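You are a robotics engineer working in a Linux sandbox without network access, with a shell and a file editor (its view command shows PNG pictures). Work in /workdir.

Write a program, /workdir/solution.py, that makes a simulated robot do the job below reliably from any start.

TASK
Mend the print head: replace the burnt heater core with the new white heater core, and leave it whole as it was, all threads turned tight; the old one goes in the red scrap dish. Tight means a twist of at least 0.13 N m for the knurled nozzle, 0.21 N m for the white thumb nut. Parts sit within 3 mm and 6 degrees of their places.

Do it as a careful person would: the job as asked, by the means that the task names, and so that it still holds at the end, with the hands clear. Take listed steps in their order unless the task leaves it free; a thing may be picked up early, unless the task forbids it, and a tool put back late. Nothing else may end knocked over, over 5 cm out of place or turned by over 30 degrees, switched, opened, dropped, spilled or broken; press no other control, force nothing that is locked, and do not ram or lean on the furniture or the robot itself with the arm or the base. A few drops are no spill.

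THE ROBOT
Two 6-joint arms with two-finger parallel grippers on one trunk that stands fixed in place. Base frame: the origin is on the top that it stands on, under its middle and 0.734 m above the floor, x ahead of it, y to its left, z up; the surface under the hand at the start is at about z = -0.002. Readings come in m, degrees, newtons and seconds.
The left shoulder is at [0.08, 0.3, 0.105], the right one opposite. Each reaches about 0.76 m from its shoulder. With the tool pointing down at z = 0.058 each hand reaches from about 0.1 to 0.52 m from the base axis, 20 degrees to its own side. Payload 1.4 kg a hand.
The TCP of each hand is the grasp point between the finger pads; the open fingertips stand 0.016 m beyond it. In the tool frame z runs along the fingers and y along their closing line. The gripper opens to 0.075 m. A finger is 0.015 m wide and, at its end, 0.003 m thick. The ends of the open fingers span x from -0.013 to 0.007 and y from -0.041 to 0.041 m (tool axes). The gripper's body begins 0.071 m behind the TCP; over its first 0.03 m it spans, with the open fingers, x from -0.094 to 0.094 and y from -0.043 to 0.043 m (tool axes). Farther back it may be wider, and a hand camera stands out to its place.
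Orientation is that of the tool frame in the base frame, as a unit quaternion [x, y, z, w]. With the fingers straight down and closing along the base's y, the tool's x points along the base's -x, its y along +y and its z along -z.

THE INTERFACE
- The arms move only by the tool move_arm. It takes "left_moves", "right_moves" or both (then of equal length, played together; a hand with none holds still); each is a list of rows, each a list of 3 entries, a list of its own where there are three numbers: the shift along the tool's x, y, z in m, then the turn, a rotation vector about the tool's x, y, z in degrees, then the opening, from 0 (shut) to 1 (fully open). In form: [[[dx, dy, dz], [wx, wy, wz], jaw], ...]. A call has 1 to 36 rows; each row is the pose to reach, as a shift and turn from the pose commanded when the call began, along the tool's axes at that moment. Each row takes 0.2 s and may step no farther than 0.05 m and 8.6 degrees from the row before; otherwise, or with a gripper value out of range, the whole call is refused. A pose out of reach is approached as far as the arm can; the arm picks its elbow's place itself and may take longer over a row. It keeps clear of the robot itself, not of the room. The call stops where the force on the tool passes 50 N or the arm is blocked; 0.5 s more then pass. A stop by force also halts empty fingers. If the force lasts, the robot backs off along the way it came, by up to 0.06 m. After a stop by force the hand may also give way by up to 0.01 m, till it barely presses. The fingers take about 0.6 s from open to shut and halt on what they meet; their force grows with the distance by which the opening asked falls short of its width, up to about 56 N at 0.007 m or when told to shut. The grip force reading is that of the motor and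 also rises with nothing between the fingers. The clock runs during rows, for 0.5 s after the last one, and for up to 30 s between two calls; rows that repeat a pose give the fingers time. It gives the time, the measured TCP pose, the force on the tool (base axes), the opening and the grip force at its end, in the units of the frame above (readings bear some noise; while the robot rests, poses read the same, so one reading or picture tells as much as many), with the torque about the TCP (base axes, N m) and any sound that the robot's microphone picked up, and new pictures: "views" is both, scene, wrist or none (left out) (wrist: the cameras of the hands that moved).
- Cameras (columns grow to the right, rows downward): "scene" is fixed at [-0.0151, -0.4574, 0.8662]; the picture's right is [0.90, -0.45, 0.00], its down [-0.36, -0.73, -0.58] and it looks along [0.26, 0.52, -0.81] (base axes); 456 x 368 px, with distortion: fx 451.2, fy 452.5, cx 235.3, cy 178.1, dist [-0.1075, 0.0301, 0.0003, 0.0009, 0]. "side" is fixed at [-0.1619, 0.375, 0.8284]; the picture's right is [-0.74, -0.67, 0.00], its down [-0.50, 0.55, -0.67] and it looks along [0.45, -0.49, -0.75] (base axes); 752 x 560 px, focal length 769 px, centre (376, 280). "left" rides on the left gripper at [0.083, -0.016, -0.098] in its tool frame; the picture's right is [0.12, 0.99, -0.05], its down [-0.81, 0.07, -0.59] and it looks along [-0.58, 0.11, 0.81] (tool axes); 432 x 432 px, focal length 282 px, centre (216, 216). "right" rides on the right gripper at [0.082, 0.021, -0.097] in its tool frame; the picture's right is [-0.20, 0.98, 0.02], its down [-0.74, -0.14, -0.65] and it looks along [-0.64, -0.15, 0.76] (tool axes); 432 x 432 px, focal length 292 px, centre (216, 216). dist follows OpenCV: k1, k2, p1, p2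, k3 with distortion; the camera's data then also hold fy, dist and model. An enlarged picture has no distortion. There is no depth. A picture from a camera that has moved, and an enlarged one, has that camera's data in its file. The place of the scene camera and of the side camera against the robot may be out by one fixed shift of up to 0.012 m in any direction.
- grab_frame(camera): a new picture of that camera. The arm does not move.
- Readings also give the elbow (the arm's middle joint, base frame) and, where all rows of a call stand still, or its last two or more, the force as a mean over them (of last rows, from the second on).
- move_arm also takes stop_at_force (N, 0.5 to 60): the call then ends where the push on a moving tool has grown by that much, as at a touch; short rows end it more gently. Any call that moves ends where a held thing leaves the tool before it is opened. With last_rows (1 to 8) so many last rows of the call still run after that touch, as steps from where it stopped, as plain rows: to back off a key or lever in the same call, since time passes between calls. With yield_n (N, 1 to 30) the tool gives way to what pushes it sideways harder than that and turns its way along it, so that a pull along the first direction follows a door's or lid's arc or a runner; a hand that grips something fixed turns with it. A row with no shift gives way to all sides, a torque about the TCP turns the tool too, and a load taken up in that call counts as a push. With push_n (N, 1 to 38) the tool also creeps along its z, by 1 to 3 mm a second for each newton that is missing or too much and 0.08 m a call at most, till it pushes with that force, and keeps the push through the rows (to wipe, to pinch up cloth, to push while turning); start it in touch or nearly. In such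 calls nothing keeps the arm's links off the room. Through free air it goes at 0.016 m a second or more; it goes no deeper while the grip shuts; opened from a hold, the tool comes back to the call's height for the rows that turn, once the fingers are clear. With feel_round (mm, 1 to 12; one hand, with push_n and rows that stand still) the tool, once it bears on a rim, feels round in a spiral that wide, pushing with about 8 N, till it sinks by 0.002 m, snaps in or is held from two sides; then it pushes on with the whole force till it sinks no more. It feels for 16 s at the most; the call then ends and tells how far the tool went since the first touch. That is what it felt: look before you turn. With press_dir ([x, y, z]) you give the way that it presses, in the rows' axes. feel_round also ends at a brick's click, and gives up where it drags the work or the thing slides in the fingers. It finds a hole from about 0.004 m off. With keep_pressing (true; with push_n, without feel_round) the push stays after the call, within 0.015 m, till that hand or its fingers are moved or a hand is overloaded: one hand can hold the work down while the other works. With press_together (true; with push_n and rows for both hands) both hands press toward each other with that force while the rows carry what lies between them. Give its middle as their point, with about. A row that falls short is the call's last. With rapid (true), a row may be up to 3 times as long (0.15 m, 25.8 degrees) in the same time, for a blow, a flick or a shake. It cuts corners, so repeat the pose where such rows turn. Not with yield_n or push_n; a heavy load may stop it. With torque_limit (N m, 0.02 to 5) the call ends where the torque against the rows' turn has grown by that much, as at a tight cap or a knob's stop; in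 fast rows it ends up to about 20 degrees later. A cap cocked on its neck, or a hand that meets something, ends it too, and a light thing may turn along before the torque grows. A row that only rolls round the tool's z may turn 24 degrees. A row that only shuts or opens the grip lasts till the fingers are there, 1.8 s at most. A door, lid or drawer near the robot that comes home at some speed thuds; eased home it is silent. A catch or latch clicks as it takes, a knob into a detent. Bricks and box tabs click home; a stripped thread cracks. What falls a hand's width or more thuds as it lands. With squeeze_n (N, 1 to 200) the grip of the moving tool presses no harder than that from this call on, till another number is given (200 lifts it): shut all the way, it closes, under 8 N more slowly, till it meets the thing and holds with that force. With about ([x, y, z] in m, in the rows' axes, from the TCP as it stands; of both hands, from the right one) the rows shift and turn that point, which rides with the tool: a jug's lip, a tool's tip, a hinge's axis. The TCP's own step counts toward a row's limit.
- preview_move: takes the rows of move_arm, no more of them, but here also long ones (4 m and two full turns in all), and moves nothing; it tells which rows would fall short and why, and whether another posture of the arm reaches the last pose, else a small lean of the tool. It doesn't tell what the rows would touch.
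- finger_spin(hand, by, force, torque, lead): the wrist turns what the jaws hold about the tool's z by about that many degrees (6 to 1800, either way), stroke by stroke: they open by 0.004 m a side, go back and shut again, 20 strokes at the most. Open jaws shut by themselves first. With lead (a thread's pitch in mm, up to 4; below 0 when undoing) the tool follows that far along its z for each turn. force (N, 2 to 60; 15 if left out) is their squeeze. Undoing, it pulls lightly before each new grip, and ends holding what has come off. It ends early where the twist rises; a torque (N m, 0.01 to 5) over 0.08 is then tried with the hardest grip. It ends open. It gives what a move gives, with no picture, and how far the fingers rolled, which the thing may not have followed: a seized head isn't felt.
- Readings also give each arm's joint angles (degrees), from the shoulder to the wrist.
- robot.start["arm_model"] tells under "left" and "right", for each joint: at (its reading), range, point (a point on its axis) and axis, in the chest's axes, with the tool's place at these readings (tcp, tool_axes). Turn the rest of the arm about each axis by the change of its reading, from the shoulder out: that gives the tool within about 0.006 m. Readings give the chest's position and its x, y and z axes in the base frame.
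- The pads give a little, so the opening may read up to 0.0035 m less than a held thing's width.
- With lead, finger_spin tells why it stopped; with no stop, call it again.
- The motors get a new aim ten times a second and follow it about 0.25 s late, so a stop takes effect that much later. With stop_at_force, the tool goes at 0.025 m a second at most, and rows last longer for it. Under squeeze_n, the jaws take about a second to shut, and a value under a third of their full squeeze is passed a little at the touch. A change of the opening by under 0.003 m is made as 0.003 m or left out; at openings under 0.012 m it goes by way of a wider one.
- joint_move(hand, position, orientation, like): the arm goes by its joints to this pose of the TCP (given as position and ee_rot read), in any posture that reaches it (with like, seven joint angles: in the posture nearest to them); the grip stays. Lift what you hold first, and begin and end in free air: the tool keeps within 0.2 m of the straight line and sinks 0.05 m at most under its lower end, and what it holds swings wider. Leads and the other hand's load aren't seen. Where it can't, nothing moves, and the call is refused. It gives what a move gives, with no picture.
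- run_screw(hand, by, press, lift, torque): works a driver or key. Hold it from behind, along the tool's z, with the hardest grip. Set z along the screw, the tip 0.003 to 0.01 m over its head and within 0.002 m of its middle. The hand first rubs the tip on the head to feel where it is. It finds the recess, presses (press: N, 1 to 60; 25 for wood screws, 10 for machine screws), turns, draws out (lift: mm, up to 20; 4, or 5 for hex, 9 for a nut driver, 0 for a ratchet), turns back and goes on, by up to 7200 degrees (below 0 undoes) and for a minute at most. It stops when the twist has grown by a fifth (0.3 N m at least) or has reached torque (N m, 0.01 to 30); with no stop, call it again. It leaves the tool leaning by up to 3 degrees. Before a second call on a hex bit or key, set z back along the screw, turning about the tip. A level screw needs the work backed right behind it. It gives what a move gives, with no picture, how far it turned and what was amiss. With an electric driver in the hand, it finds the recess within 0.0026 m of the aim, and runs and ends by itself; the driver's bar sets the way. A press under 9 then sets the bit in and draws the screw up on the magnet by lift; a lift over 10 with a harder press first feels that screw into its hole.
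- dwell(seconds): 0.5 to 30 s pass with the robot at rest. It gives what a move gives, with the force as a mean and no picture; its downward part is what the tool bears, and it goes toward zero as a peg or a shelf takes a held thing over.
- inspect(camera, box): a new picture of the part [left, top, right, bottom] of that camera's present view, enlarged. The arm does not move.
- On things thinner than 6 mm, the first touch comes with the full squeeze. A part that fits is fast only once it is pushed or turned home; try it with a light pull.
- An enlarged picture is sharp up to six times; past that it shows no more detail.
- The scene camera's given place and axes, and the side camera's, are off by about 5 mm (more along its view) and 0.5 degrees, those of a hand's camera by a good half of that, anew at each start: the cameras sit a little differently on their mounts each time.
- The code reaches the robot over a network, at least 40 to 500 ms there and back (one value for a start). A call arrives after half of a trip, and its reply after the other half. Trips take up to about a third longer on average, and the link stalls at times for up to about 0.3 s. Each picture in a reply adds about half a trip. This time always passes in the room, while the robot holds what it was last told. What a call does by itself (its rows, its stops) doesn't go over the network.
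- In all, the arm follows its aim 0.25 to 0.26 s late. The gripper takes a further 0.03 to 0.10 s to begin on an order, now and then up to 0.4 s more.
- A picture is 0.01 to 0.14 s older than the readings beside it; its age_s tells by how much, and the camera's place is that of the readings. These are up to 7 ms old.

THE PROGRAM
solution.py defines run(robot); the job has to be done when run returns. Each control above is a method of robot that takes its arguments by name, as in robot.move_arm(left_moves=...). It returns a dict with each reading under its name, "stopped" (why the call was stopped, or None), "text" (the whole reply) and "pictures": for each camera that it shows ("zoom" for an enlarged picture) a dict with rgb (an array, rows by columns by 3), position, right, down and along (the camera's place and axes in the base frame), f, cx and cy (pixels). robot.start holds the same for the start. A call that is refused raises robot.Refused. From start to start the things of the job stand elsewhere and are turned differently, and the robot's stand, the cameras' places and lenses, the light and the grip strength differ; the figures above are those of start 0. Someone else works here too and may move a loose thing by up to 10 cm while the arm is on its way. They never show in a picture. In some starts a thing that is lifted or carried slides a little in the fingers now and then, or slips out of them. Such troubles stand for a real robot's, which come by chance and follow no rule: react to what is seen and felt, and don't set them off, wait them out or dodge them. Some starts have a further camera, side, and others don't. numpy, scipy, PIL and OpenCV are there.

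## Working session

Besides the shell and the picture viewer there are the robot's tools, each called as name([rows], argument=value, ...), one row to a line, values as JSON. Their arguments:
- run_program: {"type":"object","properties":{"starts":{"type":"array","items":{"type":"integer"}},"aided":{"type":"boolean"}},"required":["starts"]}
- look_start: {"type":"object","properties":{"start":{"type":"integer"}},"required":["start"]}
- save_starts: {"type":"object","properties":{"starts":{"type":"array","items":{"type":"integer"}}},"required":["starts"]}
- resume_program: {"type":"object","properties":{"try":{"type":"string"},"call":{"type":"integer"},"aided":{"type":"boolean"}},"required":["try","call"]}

Start 0 reads:
time: 0.0
left_position: [0.3983, 0.2968, 0.1055]
left_ee_rot: [0.0, 1.0, -0.002, -0.01]
left_wrist_force: [0.2, -0.6, -0.3]
left_torque: [-0.01, -0.04, -0.01]
left_opening: 0.0751
left_gripper_force: 0.1
left_joint angles: [0.4, 25.7, 0.0, 77.6, 77.7, 89.8, 0.3]
left_elbow: [0.195, 0.2989, 0.343]
right_position: [0.3976, -0.296, 0.1183]
right_ee_rot: [-0.002, 1.0, 0.004, -0.016]
right_wrist_force: [-0.5, 0.0, 0.3]
right_torque: [-0.01, 0.01, 0.0]
right_opening: 0.0751
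right_gripper_force: 0.1
right_joint angles: [0.4, 26.4, 0.0, 73.8, 81.6, 89.6, 0.2]
right_elbow: [0.197, -0.2991, 0.3409]
chest position: [0.0, 0.0002, 0.1051]
chest axes: [[1.0, 0.0, 0.0], [0.0, 1.0, 0.0], [0.0, 0.0, 1.0]]
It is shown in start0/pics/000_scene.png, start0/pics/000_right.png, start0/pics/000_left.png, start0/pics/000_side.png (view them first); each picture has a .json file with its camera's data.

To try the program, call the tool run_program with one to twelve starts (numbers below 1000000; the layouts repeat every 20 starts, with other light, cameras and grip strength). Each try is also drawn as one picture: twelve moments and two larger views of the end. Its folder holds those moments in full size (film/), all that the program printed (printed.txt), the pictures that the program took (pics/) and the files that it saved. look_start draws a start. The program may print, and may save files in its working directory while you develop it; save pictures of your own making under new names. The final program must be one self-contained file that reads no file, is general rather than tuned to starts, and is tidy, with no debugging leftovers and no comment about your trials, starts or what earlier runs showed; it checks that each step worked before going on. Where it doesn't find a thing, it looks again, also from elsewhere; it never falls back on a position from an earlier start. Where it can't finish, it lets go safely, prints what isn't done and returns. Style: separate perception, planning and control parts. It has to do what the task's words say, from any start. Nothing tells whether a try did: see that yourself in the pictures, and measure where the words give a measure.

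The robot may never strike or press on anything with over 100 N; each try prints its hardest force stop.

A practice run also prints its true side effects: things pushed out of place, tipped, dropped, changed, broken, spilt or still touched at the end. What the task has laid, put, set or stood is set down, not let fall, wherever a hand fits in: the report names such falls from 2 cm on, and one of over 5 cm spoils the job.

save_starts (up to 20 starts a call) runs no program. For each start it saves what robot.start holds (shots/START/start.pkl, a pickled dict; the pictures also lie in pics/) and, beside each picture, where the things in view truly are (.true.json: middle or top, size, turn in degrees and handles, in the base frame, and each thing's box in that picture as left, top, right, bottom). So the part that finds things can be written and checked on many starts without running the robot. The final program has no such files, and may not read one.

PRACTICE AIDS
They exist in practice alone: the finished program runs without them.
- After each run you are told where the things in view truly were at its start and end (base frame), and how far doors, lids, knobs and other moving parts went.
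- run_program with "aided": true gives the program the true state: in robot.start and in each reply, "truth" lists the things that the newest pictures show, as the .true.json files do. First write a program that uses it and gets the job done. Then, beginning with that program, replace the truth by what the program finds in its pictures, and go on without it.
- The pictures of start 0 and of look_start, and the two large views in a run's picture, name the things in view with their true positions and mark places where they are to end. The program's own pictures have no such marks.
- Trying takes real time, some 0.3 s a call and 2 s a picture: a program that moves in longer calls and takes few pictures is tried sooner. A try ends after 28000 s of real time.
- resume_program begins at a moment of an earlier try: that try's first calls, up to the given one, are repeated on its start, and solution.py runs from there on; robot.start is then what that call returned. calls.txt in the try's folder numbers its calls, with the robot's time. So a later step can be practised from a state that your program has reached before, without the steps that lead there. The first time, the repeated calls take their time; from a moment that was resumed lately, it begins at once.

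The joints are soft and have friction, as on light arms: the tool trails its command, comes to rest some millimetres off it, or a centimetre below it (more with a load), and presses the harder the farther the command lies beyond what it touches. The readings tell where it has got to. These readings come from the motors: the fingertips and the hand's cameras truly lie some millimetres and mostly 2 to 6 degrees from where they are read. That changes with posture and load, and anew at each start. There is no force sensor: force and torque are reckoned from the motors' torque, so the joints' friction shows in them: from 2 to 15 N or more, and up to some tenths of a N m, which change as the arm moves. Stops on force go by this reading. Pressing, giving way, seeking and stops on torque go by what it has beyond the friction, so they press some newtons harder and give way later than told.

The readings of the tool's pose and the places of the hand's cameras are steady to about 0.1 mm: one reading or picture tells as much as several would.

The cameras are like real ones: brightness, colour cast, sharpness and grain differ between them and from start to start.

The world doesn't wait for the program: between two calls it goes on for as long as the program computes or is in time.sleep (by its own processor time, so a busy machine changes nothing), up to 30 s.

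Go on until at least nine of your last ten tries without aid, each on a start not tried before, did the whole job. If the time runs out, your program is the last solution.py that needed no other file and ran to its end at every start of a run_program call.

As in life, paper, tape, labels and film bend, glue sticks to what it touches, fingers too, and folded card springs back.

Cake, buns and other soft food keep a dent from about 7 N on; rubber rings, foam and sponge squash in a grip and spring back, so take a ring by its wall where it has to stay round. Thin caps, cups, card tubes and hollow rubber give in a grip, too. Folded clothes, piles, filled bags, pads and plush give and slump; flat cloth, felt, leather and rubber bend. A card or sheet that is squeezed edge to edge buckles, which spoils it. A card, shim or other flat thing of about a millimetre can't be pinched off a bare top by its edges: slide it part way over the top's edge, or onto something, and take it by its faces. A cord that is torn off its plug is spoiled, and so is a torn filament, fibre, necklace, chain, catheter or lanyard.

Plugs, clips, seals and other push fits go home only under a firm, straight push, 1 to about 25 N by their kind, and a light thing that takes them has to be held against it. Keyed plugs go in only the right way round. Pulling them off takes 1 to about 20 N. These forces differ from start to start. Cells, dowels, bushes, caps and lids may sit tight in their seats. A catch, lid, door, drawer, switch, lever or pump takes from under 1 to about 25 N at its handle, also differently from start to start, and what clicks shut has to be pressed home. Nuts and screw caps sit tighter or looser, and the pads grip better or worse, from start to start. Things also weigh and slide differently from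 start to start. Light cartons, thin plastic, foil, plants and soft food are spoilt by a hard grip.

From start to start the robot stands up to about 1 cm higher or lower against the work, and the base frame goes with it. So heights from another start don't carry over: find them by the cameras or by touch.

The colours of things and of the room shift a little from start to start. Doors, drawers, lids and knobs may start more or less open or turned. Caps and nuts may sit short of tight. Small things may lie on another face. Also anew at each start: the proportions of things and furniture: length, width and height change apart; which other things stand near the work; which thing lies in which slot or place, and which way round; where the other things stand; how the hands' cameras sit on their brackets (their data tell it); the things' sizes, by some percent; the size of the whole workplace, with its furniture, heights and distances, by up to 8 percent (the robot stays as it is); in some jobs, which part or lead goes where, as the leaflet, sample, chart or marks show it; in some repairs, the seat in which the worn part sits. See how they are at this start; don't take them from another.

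```bash
cd /workdir; ls -laR . | head -60; for f in start0/pics/*.json; do echo $f; cat $f; echo; done; nproc; free -g; python3 -V
```

```text
.:
total 16
drwxr-xr-x  4 agent agent 4096 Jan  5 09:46 .
drwxr-xr-x 22 root  root  4096 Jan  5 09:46 ..
drwxr-xr-x  2 agent agent 4096 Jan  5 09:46 pics
drwxr-xr-x  3 agent agent 4096 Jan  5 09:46 start0

./pics:
total 8
drwxr-xr-x 2 agent agent 4096 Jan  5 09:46 .
drwxr-xr-x 4 agent agent 4096 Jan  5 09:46 ..

./start0:
total 12
drwxr-xr-x 3 agent agent 4096 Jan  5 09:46 .
drwxr-xr-x 4 agent agent 4096 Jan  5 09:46 ..
drwxr-xr-x 2 agent agent 4096 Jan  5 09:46 pics

./start0/pics:
total 1308
drwxr-xr-x 2 agent agent   4096 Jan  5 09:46 .
drwxr-xr-x 3 agent agent   4096 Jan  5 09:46 ..
-rw-r--r-- 1 agent agent    195 Jan  1  1970 000_left.json
-rw-r--r-- 1 agent agent 260322 Jan  1  1970 000_left.png
-rw-r--r-- 1 agent agent    201 Jan  1  1970 000_right.json
-rw-r--r-- 1 agent agent 240730 Jan  1  1970 000_right.png
-rw-r--r-- 1 agent agent    277 Jan  1  1970 000_scene.json
-rw-r--r-- 1 agent agent 255501 Jan  1  1970 000_scene.png
-rw-r--r-- 1 agent agent    197 Jan  1  1970 000_side.json
-rw-r--r-- 1 agent agent 550373 Jan  1  1970 000_side.png
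start0/pics/000_left.json
{"position": [0.3169, 0.2804, 0.2047], "right": [-0.1161, 0.9922, 0.045], "down": [0.8173, 0.0697, 0.572], "along": [0.5644, 0.1032, -0.819], "f": 281.5, "cx": 216.0, "cy": 216.0, "age_s": 0.031}
start0/pics/000_right.json
{"position": [0.3177, -0.2753, 0.2175], "right": [0.1968, 0.9802, -0.0194], "down": [0.7651, -0.1412, 0.6283], "along": [0.6131, -0.1384, -0.7778], "f": 292.3, "cx": 216.0, "cy": 216.0, "age_s": 0.049}
start0/pics/000_scene.json
{"position": [-0.0151, -0.4574, 0.8662], "right": [0.8952, -0.4457, 0.0], "down": [-0.3621, -0.7272, -0.5831], "along": [0.2599, 0.522, -0.8124], "f": 451.2, "cx": 235.3, "cy": 178.1, "fy": 452.5, "dist": [-0.1075, 0.0301, 0.0003, 0.0009, 0], "model": "radial", "age_s": 0.122}
start0/pics/000_side.json
{"position": [-0.1619, 0.375, 0.8284], "right": [-0.74, -0.6726, 0.0], "down": [-0.5019, 0.5523, -0.6656], "along": [0.4477, -0.4926, -0.7463], "f": 769.3, "cx": 376.0, "cy": 280.0, "age_s": 0.071}
2
               total        used        free      shared  buff/cache   available
Mem:               3           0           3           0           0           3
Swap:              0           0           0
Python 3.13.15
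```

View /workdir/start0/pics/000_scene.png

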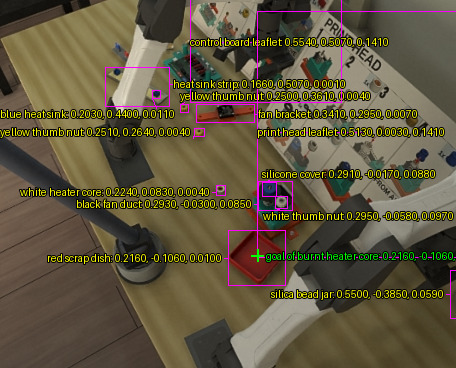

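View /workdir/start0/pics/000_right.png

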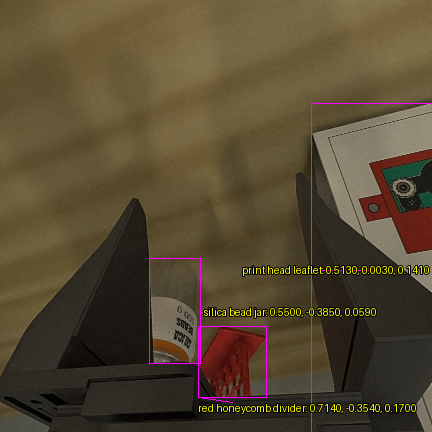

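View /workdir/start0/pics/000_left.png

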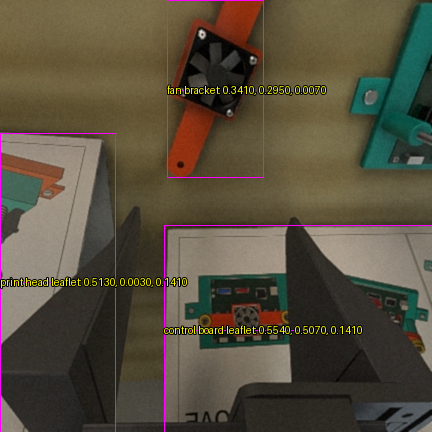

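View /workdir/start0/pics/000_side.png

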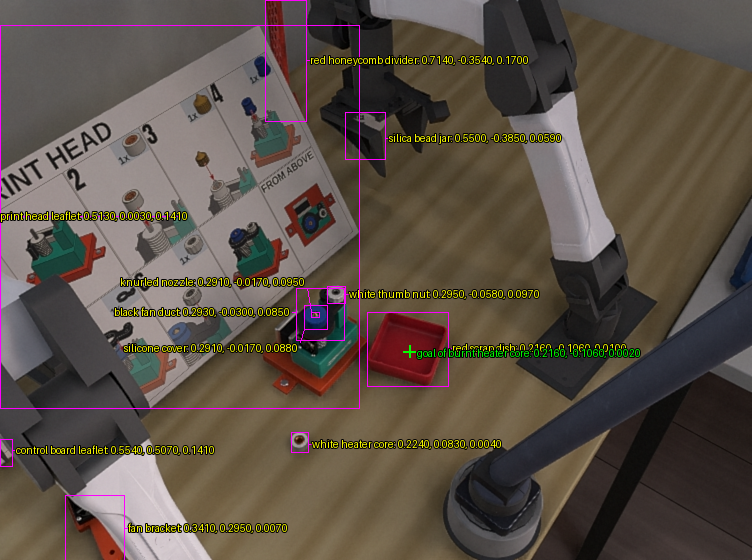

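save_starts(starts=[0,1,2,3,4,5,6,7,8,9,10,11,12,13,14,15,16,17,18,19])

```text
shots/0: start.pkl, pics/000_scene.true.json, pics/000_right.true.json, pics/000_left.true.json, pics/000_side.true.json
shots/1: start.pkl, pics/000_scene.true.json, pics/000_right.true.json, pics/000_left.true.json, pics/000_side.true.json
shots/2: start.pkl, pics/000_scene.true.json, pics/000_right.true.json, pics/000_left.true.json, pics/000_side.true.json
shots/3: start.pkl, pics/000_scene.true.json, pics/000_right.true.json, pics/000_left.true.json, pics/000_side.true.json
shots/4: start.pkl, pics/000_scene.true.json, pics/000_right.true.json, pics/000_left.true.json, pics/000_side.true.json
shots/5: start.pkl, pics/000_scene.true.json, pics/000_right.true.json, pics/000_left.true.json, pics/000_side.true.json
shots/6: start.pkl, pics/000_scene.true.json, pics/000_right.true.json, pics/000_left.true.json, pics/000_side.true.json
shots/7: start.pkl, pics/000_scene.true.json, pics/000_right.true.json, pics/000_left.true.json, pics/000_side.true.json
shots/8: start.pkl, pics/000_scene.true.json, pics/000_right.true.json, pics/000_left.true.json, pics/000_side.true.json
shots/9: start.pkl, pics/000_scene.true.json, pics/000_right.true.json, pics/000_left.true.json, pics/000_side.true.json
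shots/10: start.pkl, pics/000_scene.true.json, pics/000_right.true.json, pics/000_left.true.json, pics/000_side.true.json
shots/11: start.pkl, pics/000_scene.true.json, pics/000_right.true.json, pics/000_left.true.json, pics/000_side.true.json
shots/12: start.pkl, pics/000_scene.true.json, pics/000_right.true.json, pics/000_left.true.json, pics/000_side.true.json
shots/13: start.pkl, pics/000_scene.true.json, pics/000_right.true.json, pics/000_left.true.json, pics/000_side.true.json
shots/14: start.pkl, pics/000_scene.true.json, pics/000_right.true.json, pics/000_left.true.json, pics/000_side.true.json
shots/15: start.pkl, pics/000_scene.true.json, pics/000_right.true.json, pics/000_left.true.json, pics/000_side.true.json
shots/16: start.pkl, pics/000_scene.true.json, pics/000_right.true.json, pics/000_left.true.json, pics/000_side.true.json
shots/17: start.pkl, pics/000_scene.true.json, pics/000_right.true.json, pics/000_left.true.json, pics/000_side.true.json
shots/18: start.pkl, pics/000_scene.true.json, pics/000_right.true.json, pics/000_left.true.json, pics/000_side.true.json
shots/19: start.pkl, pics/000_scene.true.json, pics/000_right.true.json, pics/000_left.true.json, pics/000_side.true.json
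```

```bash
cd /workdir; ls shots/0 shots/0/pics; cat shots/0/pics/000_side.true.json; echo; python3 -c "
import pickle
s=pickle.load(open('shots/0/start.pkl','rb'))
for k,v in s.items():
    if k=='pictures':
        for c,p in v.items(): print(c,{a:(b if a!='rgb' else b.shape) for a,b in p.items()})
    else: print(k,v)
"; pip list 2>/dev/null; which gcc g++ cc
```

```text
shots/0:
pics
start.pkl

shots/0/pics:
000_left.json
000_left.png
000_left.true.json
000_right.json
000_right.png
000_right.true.json
000_scene.json
000_scene.png
000_scene.true.json
000_side.json
000_side.png
000_side.true.json
{"time_s": 0.0, "things": [{"name": "white heater core", "centre": [0.224, 0.083, 0.004], "size": [0.02, 0.02, 0.012], "yaw": 162.0, "tilt": 0, "foot_top_z": [-0.002, 0.01], "box": [291, 432, 308, 452]}, {"name": "black fan duct", "centre": [0.293, -0.03, 0.085], "size": [0.073, 0.048, 0.01], "yaw": -84.0, "tilt": 1, "foot_top_z": [0.079, 0.09], "box": [296, 288, 344, 340]}, {"name": "knurled nozzle", "centre": [0.291, -0.017, 0.095], "size": [0.016, 0.016, 0.016], "yaw": -168.0, "tilt": 0, "foot_top_z": [0.088, 0.103], "box": [311, 312, 319, 317]}, {"name": "silicone cover", "centre": [0.291, -0.017, 0.088], "size": [0.033, 0.033, 0.025], "yaw": -84.0, "tilt": 0, "foot_top_z": [0.075, 0.1], "box": [304, 305, 327, 329]}, {"name": "white thumb nut", "centre": [0.295, -0.058, 0.097], "size": [0.022, 0.022, 0.013], "yaw": 180.0, "tilt": 0, "foot_top_z": [0.09, 0.103], "box": [327, 286, 345, 303]}, {"name": "red scrap dish", "top": [0.216, -0.106, 0.002], "size": [0.08, 0.08], "yaw": 23.0}, {"name": "fan bracket", "centre": [0.341, 0.295, 0.007], "size": [0.154, 0.047, 0.018], "yaw": -15.0, "tilt": 0, "foot_top_z": [-0.002, 0.016], "box": [65, 495, 124, 560]}, {"name": "yellow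 thumb nut", "centre": [0.251, 0.264, 0.004], "size": [0.022, 0.022, 0.013], "yaw": -116.0, "tilt": 0, "foot_top_z": [-0.002, 0.011]}, {"name": "silica bead jar", "centre": [0.55, -0.385, 0.059], "size": [0.067, 0.067, 0.122], "yaw": -154.0, "tilt": 0, "foot_top_z": [-0.002, 0.12], "box": [345, 112, 385, 159]}, {"name": "yellow thumb nut", "centre": [0.25, 0.361, 0.004], "size": [0.022, 0.022, 0.013], "yaw": -100.0, "tilt": 0, "foot_top_z": [-0.002, 0.011]}, {"name": "control board leaflet", "centre": [0.554, 0.507, 0.141], "size": [0.448, 0.216, 0.286], "yaw": -84.0, "tilt": 0, "foot_top_z": [-0.002, 0.284], "box": [0, 439, 12, 466]}, {"name": "blue heat sink", "centre": [0.203, 0.44, 0.011], "size": [0.014, 0.014, 0.012], "yaw": -63.0, "tilt": 0, "foot_top_z": [0.005, 0.017]}, {"name": "red scrap dish", "centre": [0.216, -0.106, 0.01], "size": [0.087, 0.087, 0.024], "yaw": 23.0, "tilt": 0, "foot_top_z": [-0.002, 0.022], "box": [367, 312, 448, 386]}, {"name": "distilled water bottle", "centre": [0.688, -0.376, 0.098], "size": [0.069, 0.069, 0.201], "yaw": -90.0, "tilt": 0, "foot_top_z": [-0.002, 0.198], "box": [278, 7, 324, 127]}, {"name": "print head leaflet", "centre": [0.513, 0.003, 0.141], "size": [0.448, 0.216, 0.286], "yaw": -87.0, "tilt": 0, "foot_top_z": [-0.002, 0.284], "box": [0, 25, 359, 408]}, {"name": "heat sink strip", "centre": [0.166, 0.507, 0.001], "size": [0.203, 0.041, 0.007], "yaw": -63.0, "tilt": 0, "foot_top_z": [-0.002, 0.005]}]}
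stopped None
text time: 0.0
left_position: [0.3983, 0.2968, 0.1055]
left_ee_rot: [0.0, 1.0, -0.002, -0.01]
left_wrist_force: [0.2, -0.6, -0.3]
left_torque: [-0.01, -0.04, -0.01]
left_opening: 0.0751
left_gripper_force: 0.1
left_joint angles: [0.4, 25.7, 0.0, 77.6, 77.7, 89.8, 0.3]
left_elbow: [0.195, 0.2989, 0.343]
right_position: [0.3976, -0.296, 0.1183]
right_ee_rot: [-0.002, 1.0, 0.004, -0.016]
right_wrist_force: [-0.5, 0.0, 0.3]
right_torque: [-0.01, 0.01, 0.0]
right_opening: 0.0751
right_gripper_force: 0.1
right_joint angles: [0.4, 26.4, 0.0, 73.8, 81.6, 89.6, 0.2]
right_elbow: [0.197, -0.2991, 0.3409]
chest position: [0.0, 0.0002, 0.1051]
chest axes: [[1.0, 0.0, 0.0], [0.0, 1.0, 0.0], [0.0, 0.0, 1.0]]
time 0.0
left_position [0.3983, 0.2968, 0.1055]
left_ee_rot [0.0, 1.0, -0.002, -0.01]
left_wrist_force [0.2, -0.6, -0.3]
left_torque [-0.01, -0.04, -0.01]
left_opening 0.0751
left_gripper_force 0.1
left_joint angles [0.4, 25.7, 0.0, 77.6, 77.7, 89.8, 0.3]
left_elbow [0.195, 0.2989, 0.343]
right_position [0.3976, -0.296, 0.1183]
right_ee_rot [-0.002, 1.0, 0.004, -0.016]
right_wrist_force [-0.5, 0.0, 0.3]
right_torque [-0.01, 0.01, 0.0]
right_opening 0.0751
right_gripper_force 0.1
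right_joint angles [0.4, 26.4, 0.0, 73.8, 81.6, 89.6, 0.2]
right_elbow [0.197, -0.2991, 0.3409]
chest position [0.0, 0.0002, 0.1051]
chest axes [[1.0, 0.0, 0.0], [0.0, 1.0, 0.0], [0.0, 0.0, 1.0]]
scene {'position': array([-0.0151, -0.4574,  0.8662]), 'right': array([ 0.8952, -0.4457,  0.    ]), 'down': array([-0.3621, -0.7272, -0.5831]), 'along': array([ 0.2599,  0.522 , -0.8124]), 'f': 451.2, 'cx': 235.3, 'cy': 178.1, 'fy': 452.5, 'dist': array([-0.1075,  0.0301,  0.0003,  0.0009,  0.    ]), 'model': 'radial', 'age_s': 0.122, 'rgb': (368, 456, 3)}
right {'position': array([ 0.3177, -0.2753,  0.2175]), 'right': array([ 0.1968,  0.9802, -0.0194]), 'down': array([ 0.7651, -0.1412,  0.6283]), 'along': array([ 0.6131, -0.1384, -0.7778]), 'f': 292.3, 'cx': 216.0, 'cy': 216.0, 'age_s': 0.049, 'rgb': (432, 432, 3)}
left {'position': array([0.3169, 0.2804, 0.2047]), 'right': array([-0.1161,  0.9922,  0.045 ]), 'down': array([0.8173, 0.0697, 0.572 ]), 'along': array([ 0.5644,  0.1032, -0.819 ]), 'f': 281.5, 'cx': 216.0, 'cy': 216.0, 'age_s': 0.031, 'rgb': (432, 432, 3)}
side {'position': array([-0.1619,  0.375 ,  0.8284]), 'right': array([-0.74  , -0.6726,  0.    ]), 'down': array([-0.5019,  0.5523, -0.6656]), 'along': array([ 0.4477, -0.4926, -0.7463]), 'f': 769.3, 'cx': 376.0, 'cy': 280.0, 'age_s': 0.071, 'rgb': (560, 752, 3)}
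arm_model {'left': {'at': [0.38, 25.71, 0.01, 77.61, 77.74, 89.79, 0.35], 'range': [[-148.0, 173.0], [-88.0, 118.0], [0.0, 0.0], [2.0, 175.0], [-88.0, 88.0], [2.0, 178.0], [-118.0, 118.0]], 'point': [[0.06, 0.3, -0.0409], [0.08, 0.2998, 0.0], [0.08, 0.2998, 0.0], [0.1945, 0.2991, 0.2379], [0.4468, 0.2974, 0.2398], [0.4849, 0.2972, 0.1651], [0.4447, 0.2973, 0.1305]], 'axis': [[0.0, 0.0, -1.0], [0.0066, 1.0, 0.0], [0.0, 0.0, 0.0], [0.0066, 1.0, 0.0], [0.0066, 1.0, 0.0], [0.9998, -0.0066, -0.0186], [0.0186, 0.0035, 0.9998]], 'slides': [False, False, False, False, False, False, False], 'tcp': [0.3983, 0.2969, 0.0004], 'tool_axes': [[-0.9998, 0.0005, 0.0186], [0.0005, 1.0, -0.0035], [-0.0186, -0.0035, -0.9998]]}, 'right': {'at': [0.44, 26.43, 0.0, 73.84, 81.57, 89.62, 0.23], 'range': [[-148.0, 173.0], [-88.0, 118.0], [0.0, 0.0], [2.0, 175.0], [-88.0, 88.0], [2.0, 178.0], [-118.0, 118.0]], 'point': [[0.06, -0.3, -0.0409], [0.08, -0.2998, 0.0], [0.08, -0.2998, 0.0], [0.1975, -0.2989, 0.2364], [0.4493, -0.297, 0.2518], [0.4864, -0.2967, 0.1766], [0.4457, -0.2968, 0.1426]], 'axis': [[0.0, 0.0, 1.0], [-0.0077, 1.0, 0.0], [0.0, 0.0, 0.0], [-0.0077, 1.0, 0.0], [-0.0077, 1.0, 0.0], [-0.9995, -0.0077, 0.0322], [-0.0322, 0.0064, -0.9995]], 'slides': [False, False, False, False, False, False, False], 'tcp': [0.3975, -0.2961, 0.0131], 'tool_axes': [[-0.9995, -0.0037, 0.0322], [-0.0035, 1.0, 0.0065], [-0.0322, 0.0064, -0.9995]]}}which: no gcc in (/usr/local/sbin:/usr/local/bin:/usr/sbin:/usr/bin:/sbin:/bin)
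which: no g++ in (/usr/local/sbin:/usr/local/bin:/usr/sbin:/usr/bin:/sbin:/bin)
which: no cc in (/usr/local/sbin:/usr/local/bin:/usr/sbin:/usr/bin:/sbin:/bin)
```

```bash
cd /workdir; python3 -c "
import json,glob,os
import numpy, scipy, cv2, PIL
print(numpy.__version__, scipy.__version__, cv2.__version__, PIL.__version__)
for s in range(20):
    T={}
    for f in glob.glob(f'shots/{s}/pics/*.true.json'):
        for t in json.load(open(f))['things']:
            if 'centre' in t: T[t['name']]=t
    print('---',s)
    for n in T:
        if any(k in n for k in ['core','duct','nozzle','cover','white thumb','scrap','print head']):
            t=T[n]; print('  ',n,t['centre'],t['size'],t['yaw'],t['tilt'],t['foot_top_z'])
    print('   others:',[(n,T[n]['centre'][:2]) for n in T if not any(k in n for k in ['core','duct','nozzle','cover','white thumb','scrap','print head'])])
"
python3 -c "
import importlib
for m in ['torch','sklearn','matplotlib','numba','skimage','mujoco']:
    try: importlib.import_module(m); print(m,'ok')
    except Exception as e: print(m,'no')
"
python3 -c "
from PIL import Image
for k in range(2):
  W=Image.new('RGB',(456*4,368*3))
  for i in range(12):
    s=k*12+i
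    if s<20: W.paste(Image.open(f'shots/{s}/pics/000_scene.png'),((i%4)*456,(i//4)*368))
  W.save(f'pics/scenes{k}.png')
"
```

```text
2.3.5 1.16.1 4.12.0 12.3.0
--- 0
   white heater core [0.224, 0.083, 0.004] [0.02, 0.02, 0.012] 162.0 0 [-0.002, 0.01]
   black fan duct [0.293, -0.03, 0.085] [0.073, 0.048, 0.01] -84.0 1 [0.079, 0.09]
   knurled nozzle [0.291, -0.017, 0.095] [0.016, 0.016, 0.016] -168.0 0 [0.088, 0.103]
   silicone cover [0.291, -0.017, 0.088] [0.033, 0.033, 0.025] -84.0 0 [0.075, 0.1]
   white thumb nut [0.295, -0.058, 0.097] [0.022, 0.022, 0.013] 180.0 0 [0.09, 0.103]
   red scrap dish [0.216, -0.106, 0.01] [0.087, 0.087, 0.024] 23.0 0 [-0.002, 0.022]
   print head leaflet [0.513, 0.003, 0.141] [0.448, 0.216, 0.286] -87.0 0 [-0.002, 0.284]
   others: [('fan bracket', [0.341, 0.295]), ('yellow thumb nut', [0.25, 0.361]), ('silica bead jar', [0.55, -0.385]), ('control board leaflet', [0.554, 0.507]), ('blue heat sink', [0.203, 0.44]), ('distilled water bottle', [0.688, -0.376]), ('heat sink strip', [0.166, 0.507])]
--- 1
   white heater core [0.306, 0.015, -0.001] [0.019, 0.019, 0.011] -44.0 0 [-0.006, 0.005]
   black fan duct [0.208, -0.076, 0.076] [0.068, 0.045, 0.009] -101.0 0 [0.071, 0.081]
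   silicone cover [0.21, -0.064, 0.079] [0.03, 0.03, 0.024] -101.0 0 [0.067, 0.091]
   white thumb nut [0.202, -0.101, 0.087] [0.021, 0.021, 0.012] -101.0 0 [0.081, 0.093]
   print head leaflet [0.516, -0.156, 0.119] [0.405, 0.178, 0.251] -96.0 0 [-0.006, 0.244]
   others: [('fan bracket', [0.379, 0.226]), ('yellow thumb nut', [0.257, 0.278]), ('control board leaflet', [0.588, 0.316]), ('blue heat sink', [0.235, 0.417]), ('stepper driver', [0.435, 0.495]), ('orange honeycomb basket', [0.276, -0.471]), ('heat sink strip', [0.227, 0.395])]
--- 2
   white heater core [0.153, -0.042, -0.003] [0.019, 0.019, 0.013] -171.0 0 [-0.009, 0.003]
   black fan duct [0.257, -0.113, 0.082] [0.069, 0.046, 0.01] -89.0 1 [0.076, 0.088]
   silicone cover [0.256, -0.101, 0.086] [0.031, 0.031, 0.027] -89.0 0 [0.072, 0.099]
   white thumb nut [0.256, -0.139, 0.096] [0.021, 0.021, 0.014] -60.0 0 [0.09, 0.103]
   print head leaflet [0.553, -0.155, 0.134] [0.442, 0.205, 0.286] -82.0 0 [-0.009, 0.276]
   others: [('fan bracket', [0.334, 0.232]), ('control board leaflet', [0.563, 0.373]), ('blue heat sink', [0.199, 0.397]), ('heat sink strip', [0.208, 0.375]), ('yellow thumb nut', [0.171, 0.168]), ('stepper driver', [0.308, 0.552]), ('alcohol spray bottle', [0.505, -0.566])]
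--- 3
   black fan duct [0.286, -0.032, 0.078] [0.067, 0.044, 0.009] -78.0 0 [0.073, 0.082]
   silicone cover [0.283, -0.02, 0.08] [0.03, 0.03, 0.024] -78.0 0 [0.068, 0.092]
   white thumb nut [0.29, -0.057, 0.088] [0.02, 0.02, 0.012] -78.0 0 [0.082, 0.094]
   red scrap dish [0.223, 0.114, 0.007] [0.084, 0.084, 0.021] 114.0 0 [-0.004, 0.018]
   print head leaflet [0.58, -0.038, 0.132] [0.43, 0.197, 0.272] -68.0 0 [-0.004, 0.268]
   others: [('fan bracket', [0.337, 0.234]), ('yellow thumb nut', [0.192, 0.259]), ('control board leaflet', [0.492, 0.478]), ('blue heat sink', [0.146, 0.433]), ('heat sink strip', [0.154, 0.411]), ('stepper driver', [0.214, 0.505]), ('red honeycomb divider', [0.683, -0.455])]
--- 4
   white heater core [0.465, 0.286, 0.001] [0.021, 0.021, 0.011] -174.0 0 [-0.005, 0.007]
   black fan duct [0.345, 0.167, 0.079] [0.074, 0.049, 0.01] -149.0 1 [0.074, 0.085]
   knurled nozzle [0.356, 0.174, 0.09] [0.016, 0.016, 0.015] 13.0 0 [0.082, 0.097]
   silicone cover [0.356, 0.174, 0.082] [0.033, 0.033, 0.024] -149.0 0 [0.07, 0.095]
   white thumb nut [0.321, 0.153, 0.091] [0.023, 0.023, 0.012] 163.0 0 [0.085, 0.097]
   red scrap dish [0.201, 0.219, 0.007] [0.076, 0.076, 0.023] -179.0 0 [-0.005, 0.018]
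   print head leaflet [0.427, -0.053, 0.14] [0.438, 0.193, 0.289] -157.0 0 [-0.005, 0.285]
   others: [('yellow thumb nut', [0.612, 0.335]), ('red honeycomb divider', [0.472, 0.47]), ('silica bead jar', [0.25, 0.442]), ('fan bracket', [0.677, 0.26]), ('blue heat sink', [0.769, 0.46]), ('heat sink strip', [0.744, 0.463])]
--- 5
   white heater core [0.249, -0.206, -0.003] [0.018, 0.018, 0.011] -131.0 0 [-0.008, 0.002]
   black fan duct [0.24, -0.08, 0.072] [0.065, 0.043, 0.009] -97.0 1 [0.066, 0.077]
   silicone cover [0.241, -0.069, 0.075] [0.029, 0.029, 0.023] -97.0 0 [0.063, 0.086]
   white thumb nut [0.236, -0.105, 0.083] [0.02, 0.02, 0.012] -115.0 0 [0.077, 0.089]
   print head leaflet [0.494, -0.201, 0.113] [0.408, 0.174, 0.244] -100.0 0 [-0.008, 0.235]
   red scrap dish [0.245, 0.083, 0.001] [0.071, 0.071, 0.02] -151.0 0 [-0.008, 0.011]
   others: [('control board leaflet', [0.575, 0.329]), ('yellow thumb nut', [0.269, 0.181]), ('fan bracket', [0.389, 0.148]), ('stepper driver', [0.443, 0.462]), ('blue heat sink', [0.183, 0.281]), ('heat sink strip', [0.211, 0.343]), ('alcohol spray bottle', [0.285, -0.468])]
--- 6
   white heater core [0.3, 0.053, 0.0] [0.018, 0.018, 0.011] 83.0 0 [-0.005, 0.006]
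   black fan duct [0.233, -0.031, 0.075] [0.066, 0.044, 0.009] -84.0 0 [0.071, 0.08]
   silicone cover [0.231, -0.02, 0.078] [0.029, 0.029, 0.023] -84.0 0 [0.066, 0.09]
   white thumb nut [0.234, -0.056, 0.086] [0.02, 0.02, 0.012] -84.0 0 [0.08, 0.092]
   red scrap dish [0.155, -0.123, 0.005] [0.082, 0.082, 0.02] 6.0 0 [-0.005, 0.015]
   print head leaflet [0.48, -0.089, 0.119] [0.393, 0.18, 0.248] -94.0 0 [-0.005, 0.243]
   others: [('control board leaflet', [0.48, 0.446]), ('fan bracket', [0.259, 0.231]), ('blue heat sink', [0.18, 0.433]), ('yellow thumb nut', [0.186, 0.153]), ('silica bead jar', [0.508, -0.433]), ('heat sink strip', [0.18, 0.41])]
--- 7
   white heater core [0.447, 0.3, 0.002] [0.018, 0.018, 0.011] -163.0 0 [-0.003, 0.007]
   black fan duct [0.27, 0.12, 0.074] [0.064, 0.042, 0.009] -167.0 0 [0.07, 0.079]
   silicone cover [0.281, 0.123, 0.077] [0.028, 0.028, 0.023] -167.0 0 [0.066, 0.088]
   white thumb nut [0.246, 0.116, 0.085] [0.019, 0.019, 0.011] -167.0 0 [0.079, 0.09]
   red scrap dish [0.26, 0.273, 0.006] [0.072, 0.072, 0.019] -126.0 0 [-0.003, 0.016]
   print head leaflet [0.331, -0.13, 0.128] [0.416, 0.191, 0.263] -165.0 0 [-0.003, 0.26]
   others: [('yellow thumb nut', [0.512, 0.212]), ('red honeycomb divider', [0.543, 0.408]), ('blue heat sink', [0.762, 0.318]), ('fan bracket', [0.604, 0.095]), ('heat sink strip', [0.706, 0.283]), ('stepper driver', [0.796, 0.197])]
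--- 8
   white heater core [0.352, -0.111, 0.001] [0.018, 0.018, 0.012] 163.0 0 [-0.005, 0.008]
   black fan duct [0.214, -0.092, 0.086] [0.066, 0.043, 0.01] -99.0 1 [0.08, 0.092]
   silicone cover [0.215, -0.081, 0.089] [0.029, 0.029, 0.026] -99.0 0 [0.076, 0.102]
   white thumb nut [0.209, -0.117, 0.1] [0.02, 0.02, 0.013] 3.0 0 [0.093, 0.107]
   print head leaflet [0.503, -0.154, 0.113] [0.387, 0.183, 0.237] -92.0 0 [-0.005, 0.232]
   others: [('control board leaflet', [0.563, 0.3]), ('fan bracket', [0.336, 0.195]), ('stepper driver', [0.439, 0.465]), ('blue heat sink', [0.265, 0.401]), ('heat sink strip', [0.253, 0.334]), ('alcohol spray bottle', [0.26, -0.454])]
--- 9
   white heater core [0.397, 0.194, -0.004] [0.02, 0.02, 0.012] 80.0 0 [-0.01, 0.002]
   black fan duct [0.4, 0.111, 0.079] [0.07, 0.046, 0.01] -166.0 0 [0.074, 0.084]
   knurled nozzle [0.412, 0.114, 0.09] [0.015, 0.015, 0.016] 91.0 0 [0.082, 0.098]
   silicone cover [0.412, 0.114, 0.082] [0.031, 0.031, 0.026] -166.0 0 [0.069, 0.095]
   white thumb nut [0.374, 0.105, 0.091] [0.021, 0.021, 0.013] -166.0 0 [0.084, 0.097]
   red scrap dish [0.312, 0.302, 0.002] [0.086, 0.086, 0.023] -2.0 0 [-0.01, 0.013]
   print head leaflet [0.381, -0.159, 0.137] [0.447, 0.204, 0.294] -179.0 0 [-0.01, 0.285]
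   others: [('alcohol spray bottle', [0.509, 0.297]), ('silica bead jar', [0.622, 0.164]), ('yellow thumb nut', [0.728, 0.261])]
--- 10
   white heater core [0.282, 0.557, 0.002] [0.018, 0.018, 0.011] 128.0 0 [-0.003, 0.007]
   black fan duct [0.394, 0.352, 0.077] [0.066, 0.043, 0.009] -145.0 1 [0.071, 0.082]
   knurled nozzle [0.403, 0.359, 0.086] [0.014, 0.014, 0.015] 6.0 0 [0.079, 0.094]
   silicone cover [0.403, 0.359, 0.079] [0.029, 0.029, 0.023] -145.0 0 [0.068, 0.091]
   white thumb nut [0.373, 0.338, 0.089] [0.02, 0.02, 0.012] 103.0 0 [0.083, 0.094]
   print head leaflet [0.428, 0.111, 0.116] [0.379, 0.174, 0.24] -141.0 0 [-0.003, 0.236]
   red scrap dish [0.229, 0.334, 0.007] [0.084, 0.084, 0.021] -56.0 0 [-0.003, 0.017]
   others: [('alcohol spray bottle', [0.47, 0.533]), ('fan bracket', [0.653, 0.398]), ('yellow thumb nut', [0.655, 0.541]), ('distilled water bottle', [0.745, 0.212])]
--- 11
   white heater core [0.184, 0.043, 0.004] [0.019, 0.019, 0.011] 103.0 0 [-0.002, 0.01]
   black fan duct [0.264, -0.096, 0.082] [0.069, 0.045, 0.01] -85.0 0 [0.077, 0.087]
   silicone cover [0.262, -0.084, 0.085] [0.03, 0.03, 0.024] -85.0 0 [0.073, 0.097]
   white thumb nut [0.265, -0.122, 0.093] [0.021, 0.021, 0.012] -85.0 0 [0.087, 0.099]
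   print head leaflet [0.587, -0.067, 0.121] [0.389, 0.178, 0.246] -80.0 0 [-0.002, 0.244]
   red scrap dish [0.15, -0.146, 0.009] [0.072, 0.072, 0.021] 42.0 0 [-0.002, 0.019]
   others: [('control board leaflet', [0.52, 0.389]), ('fan bracket', [0.353, 0.19]), ('red honeycomb divider', [0.4, -0.387]), ('blue heat sink', [0.16, 0.337]), ('yellow thumb nut', [0.143, 0.215]), ('heat sink strip', [0.157, 0.36])]
--- 12
   white heater core [0.249, 0.092, 0.0] [0.018, 0.018, 0.011] 77.0 0 [-0.006, 0.005]
   black fan duct [0.218, -0.095, 0.072] [0.064, 0.042, 0.009] -98.0 1 [0.067, 0.077]
   silicone cover [0.219, -0.084, 0.075] [0.028, 0.028, 0.023] -98.0 0 [0.063, 0.086]
   white thumb nut [0.215, -0.119, 0.083] [0.019, 0.019, 0.011] -164.0 0 [0.078, 0.089]
   print head leaflet [0.473, -0.244, 0.11] [0.366, 0.168, 0.231] -90.0 0 [-0.006, 0.226]
   red scrap dish [0.092, -0.099, 0.004] [0.078, 0.078, 0.02] -121.0 0 [-0.006, 0.014]
   others: [('control board leaflet', [0.56, 0.301]), ('stepper driver', [0.397, 0.42]), ('fan bracket', [0.345, 0.155]), ('blue heat sink', [0.241, 0.329]), ('heat sink strip', [0.24, 0.352]), ('yellow thumb nut', [0.232, 0.143])]
--- 13
   white heater core [0.53, 0.095, -0.003] [0.019, 0.019, 0.012] 100.0 0 [-0.009, 0.002]
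   black fan duct [0.455, 0.079, 0.076] [0.07, 0.046, 0.01] 174.0 1 [0.07, 0.081]
   knurled nozzle [0.467, 0.079, 0.086] [0.015, 0.015, 0.016] -101.0 0 [0.078, 0.094]
   silicone cover [0.467, 0.079, 0.079] [0.031, 0.031, 0.025] 174.0 0 [0.067, 0.091]
   white thumb nut [0.429, 0.083, 0.088] [0.021, 0.021, 0.013] -9.0 0 [0.082, 0.095]
   print head leaflet [0.387, -0.16, 0.123] [0.419, 0.192, 0.265] -179.0 0 [-0.009, 0.255]
   red scrap dish [0.345, 0.207, 0.002] [0.089, 0.089, 0.022] -169.0 0 [-0.009, 0.013]
   others: [('fan bracket', [0.745, -0.067]), ('yellow thumb nut', [0.744, 0.041])]
--- 14
   white heater core [0.275, 0.005, 0.006] [0.019, 0.019, 0.013] -43.0 0 [0.0, 0.012]
   black fan duct [0.285, -0.091, 0.092] [0.069, 0.046, 0.011] -93.0 1 [0.086, 0.099]
   silicone cover [0.285, -0.078, 0.096] [0.031, 0.031, 0.027] -93.0 0 [0.082, 0.109]
   white thumb nut [0.282, -0.117, 0.106] [0.021, 0.021, 0.014] 59.0 0 [0.099, 0.113]
   print head leaflet [0.523, -0.2, 0.141] [0.417, 0.196, 0.283] -110.0 0 [0.0, 0.283]
   red scrap dish [0.188, -0.089, 0.012] [0.082, 0.082, 0.024] 164.0 0 [0.0, 0.023]
   others: [('blue heat sink', [0.283, 0.386]), ('yellow thumb nut', [0.279, 0.143]), ('fan bracket', [0.411, 0.179]), ('heat sink strip', [0.269, 0.406]), ('control board leaflet', [0.633, 0.371]), ('stepper driver', [0.467, 0.585]), ('red honeycomb divider', [0.419, -0.552])]
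--- 15
   white heater core [0.293, 0.01, 0.004] [0.018, 0.018, 0.011] 132.0 0 [-0.002, 0.009]
   black fan duct [0.243, -0.142, 0.078] [0.066, 0.043, 0.009] -93.0 1 [0.073, 0.084]
   knurled nozzle [0.243, -0.131, 0.088] [0.014, 0.014, 0.015] 23.0 0 [0.081, 0.095]
   silicone cover [0.243, -0.131, 0.081] [0.029, 0.029, 0.023] -93.0 0 [0.07, 0.093]
   white thumb nut [0.241, -0.167, 0.09] [0.02, 0.02, 0.012] 145.0 0 [0.084, 0.095]
   print head leaflet [0.469, -0.2, 0.121] [0.384, 0.189, 0.245] -105.0 0 [-0.002, 0.243]
   others: [('control board leaflet', [0.57, 0.287]), ('stepper driver', [0.376, 0.504]), ('blue heat sink', [0.226, 0.348]), ('fan bracket', [0.354, 0.114]), ('yellow thumb nut', [0.239, 0.193]), ('silica bead jar', [0.326, -0.508]), ('heat sink strip', [0.204, 0.283])]
--- 16
   white heater core [0.409, 0.086, 0.004] [0.02, 0.02, 0.013] -34.0 0 [-0.003, 0.01]
   black fan duct [0.375, 0.18, 0.093] [0.072, 0.048, 0.011] -167.0 1 [0.087, 0.099]
   knurled nozzle [0.387, 0.184, 0.104] [0.016, 0.016, 0.017] -167.0 0 [0.095, 0.113]
   silicone cover [0.387, 0.184, 0.096] [0.032, 0.032, 0.028] -167.0 0 [0.083, 0.11]
   white thumb nut [0.348, 0.175, 0.107] [0.022, 0.022, 0.014] -110.0 0 [0.1, 0.114]
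   red scrap dish [0.296, 0.242, 0.008] [0.085, 0.085, 0.022] 113.0 0 [-0.003, 0.02]
   print head leaflet [0.407, -0.087, 0.128] [0.424, 0.193, 0.261] -172.0 0 [-0.003, 0.258]
   others: [('yellow thumb nut', [0.686, 0.312]), ('blue heat sink', [0.79, 0.339]), ('fan bracket', [0.73, 0.162]), ('heat sink strip', [0.814, 0.332])]
--- 17
   white heater core [0.371, -0.001, 0.001] [0.02, 0.02, 0.013] 163.0 0 [-0.005, 0.008]
   black fan duct [0.292, -0.003, 0.088] [0.071, 0.047, 0.011] -79.0 1 [0.082, 0.094]
   silicone cover [0.289, 0.009, 0.092] [0.031, 0.031, 0.027] -79.0 0 [0.078, 0.105]
   white thumb nut [0.296, -0.029, 0.101] [0.022, 0.022, 0.014] -178.0 0 [0.094, 0.108]
   red scrap dish [0.198, -0.111, 0.006] [0.088, 0.088, 0.023] -169.0 0 [-0.005, 0.018]
   print head leaflet [0.551, 0.009, 0.128] [0.411, 0.215, 0.266] -78.0 0 [-0.005, 0.261]
   others: [('fan bracket', [0.328, 0.346]), ('yellow thumb nut', [0.212, 0.307]), ('blue heat sink', [0.19, 0.533]), ('control board leaflet', [0.516, 0.529]), ('heat sink strip', [0.21, 0.462])]
--- 18
   white heater core [0.171, -0.024, 0.002] [0.019, 0.019, 0.011] 79.0 0 [-0.003, 0.008]
   black fan duct [0.222, -0.091, 0.078] [0.067, 0.044, 0.009] -97.0 1 [0.073, 0.084]
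   silicone cover [0.223, -0.079, 0.081] [0.03, 0.03, 0.024] -97.0 0 [0.069, 0.093]
   white thumb nut [0.218, -0.116, 0.091] [0.02, 0.02, 0.012] -123.0 0 [0.085, 0.097]
   print head leaflet [0.503, -0.198, 0.118] [0.399, 0.193, 0.243] -105.0 0 [-0.003, 0.24]
   others: [('stepper driver', [0.289, 0.522]), ('control board leaflet', [0.573, 0.308]), ('fan bracket', [0.377, 0.151]), ('blue heat sink', [0.202, 0.289]), ('heat sink strip', [0.235, 0.35]), ('yellow thumb nut', [0.233, 0.153])]
--- 19
   white heater core [0.497, 0.375, 0.006] [0.021, 0.021, 0.014] -111.0 0 [-0.001, 0.012]
   black fan duct [0.363, 0.161, 0.099] [0.076, 0.05, 0.011] -149.0 2 [0.092, 0.106]
   silicone cover [0.374, 0.168, 0.103] [0.034, 0.034, 0.029] -149.0 0 [0.088, 0.118]
   white thumb nut [0.338, 0.147, 0.114] [0.023, 0.023, 0.015] -162.0 0 [0.106, 0.121]
   red scrap dish [0.318, 0.278, 0.01] [0.085, 0.085, 0.023] -112.0 0 [-0.001, 0.022]
   print head leaflet [0.388, -0.038, 0.133] [0.454, 0.218, 0.269] -158.0 0 [-0.001, 0.268]
   others: [('yellow thumb nut', [0.595, 0.406]), ('fan bracket', [0.617, 0.19]), ('blue heat sink', [0.749, 0.5]), ('heat sink strip', [0.736, 0.477])]
torch no
sklearn no
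matplotlib no
numba no
skimage no
mujoco ok
```

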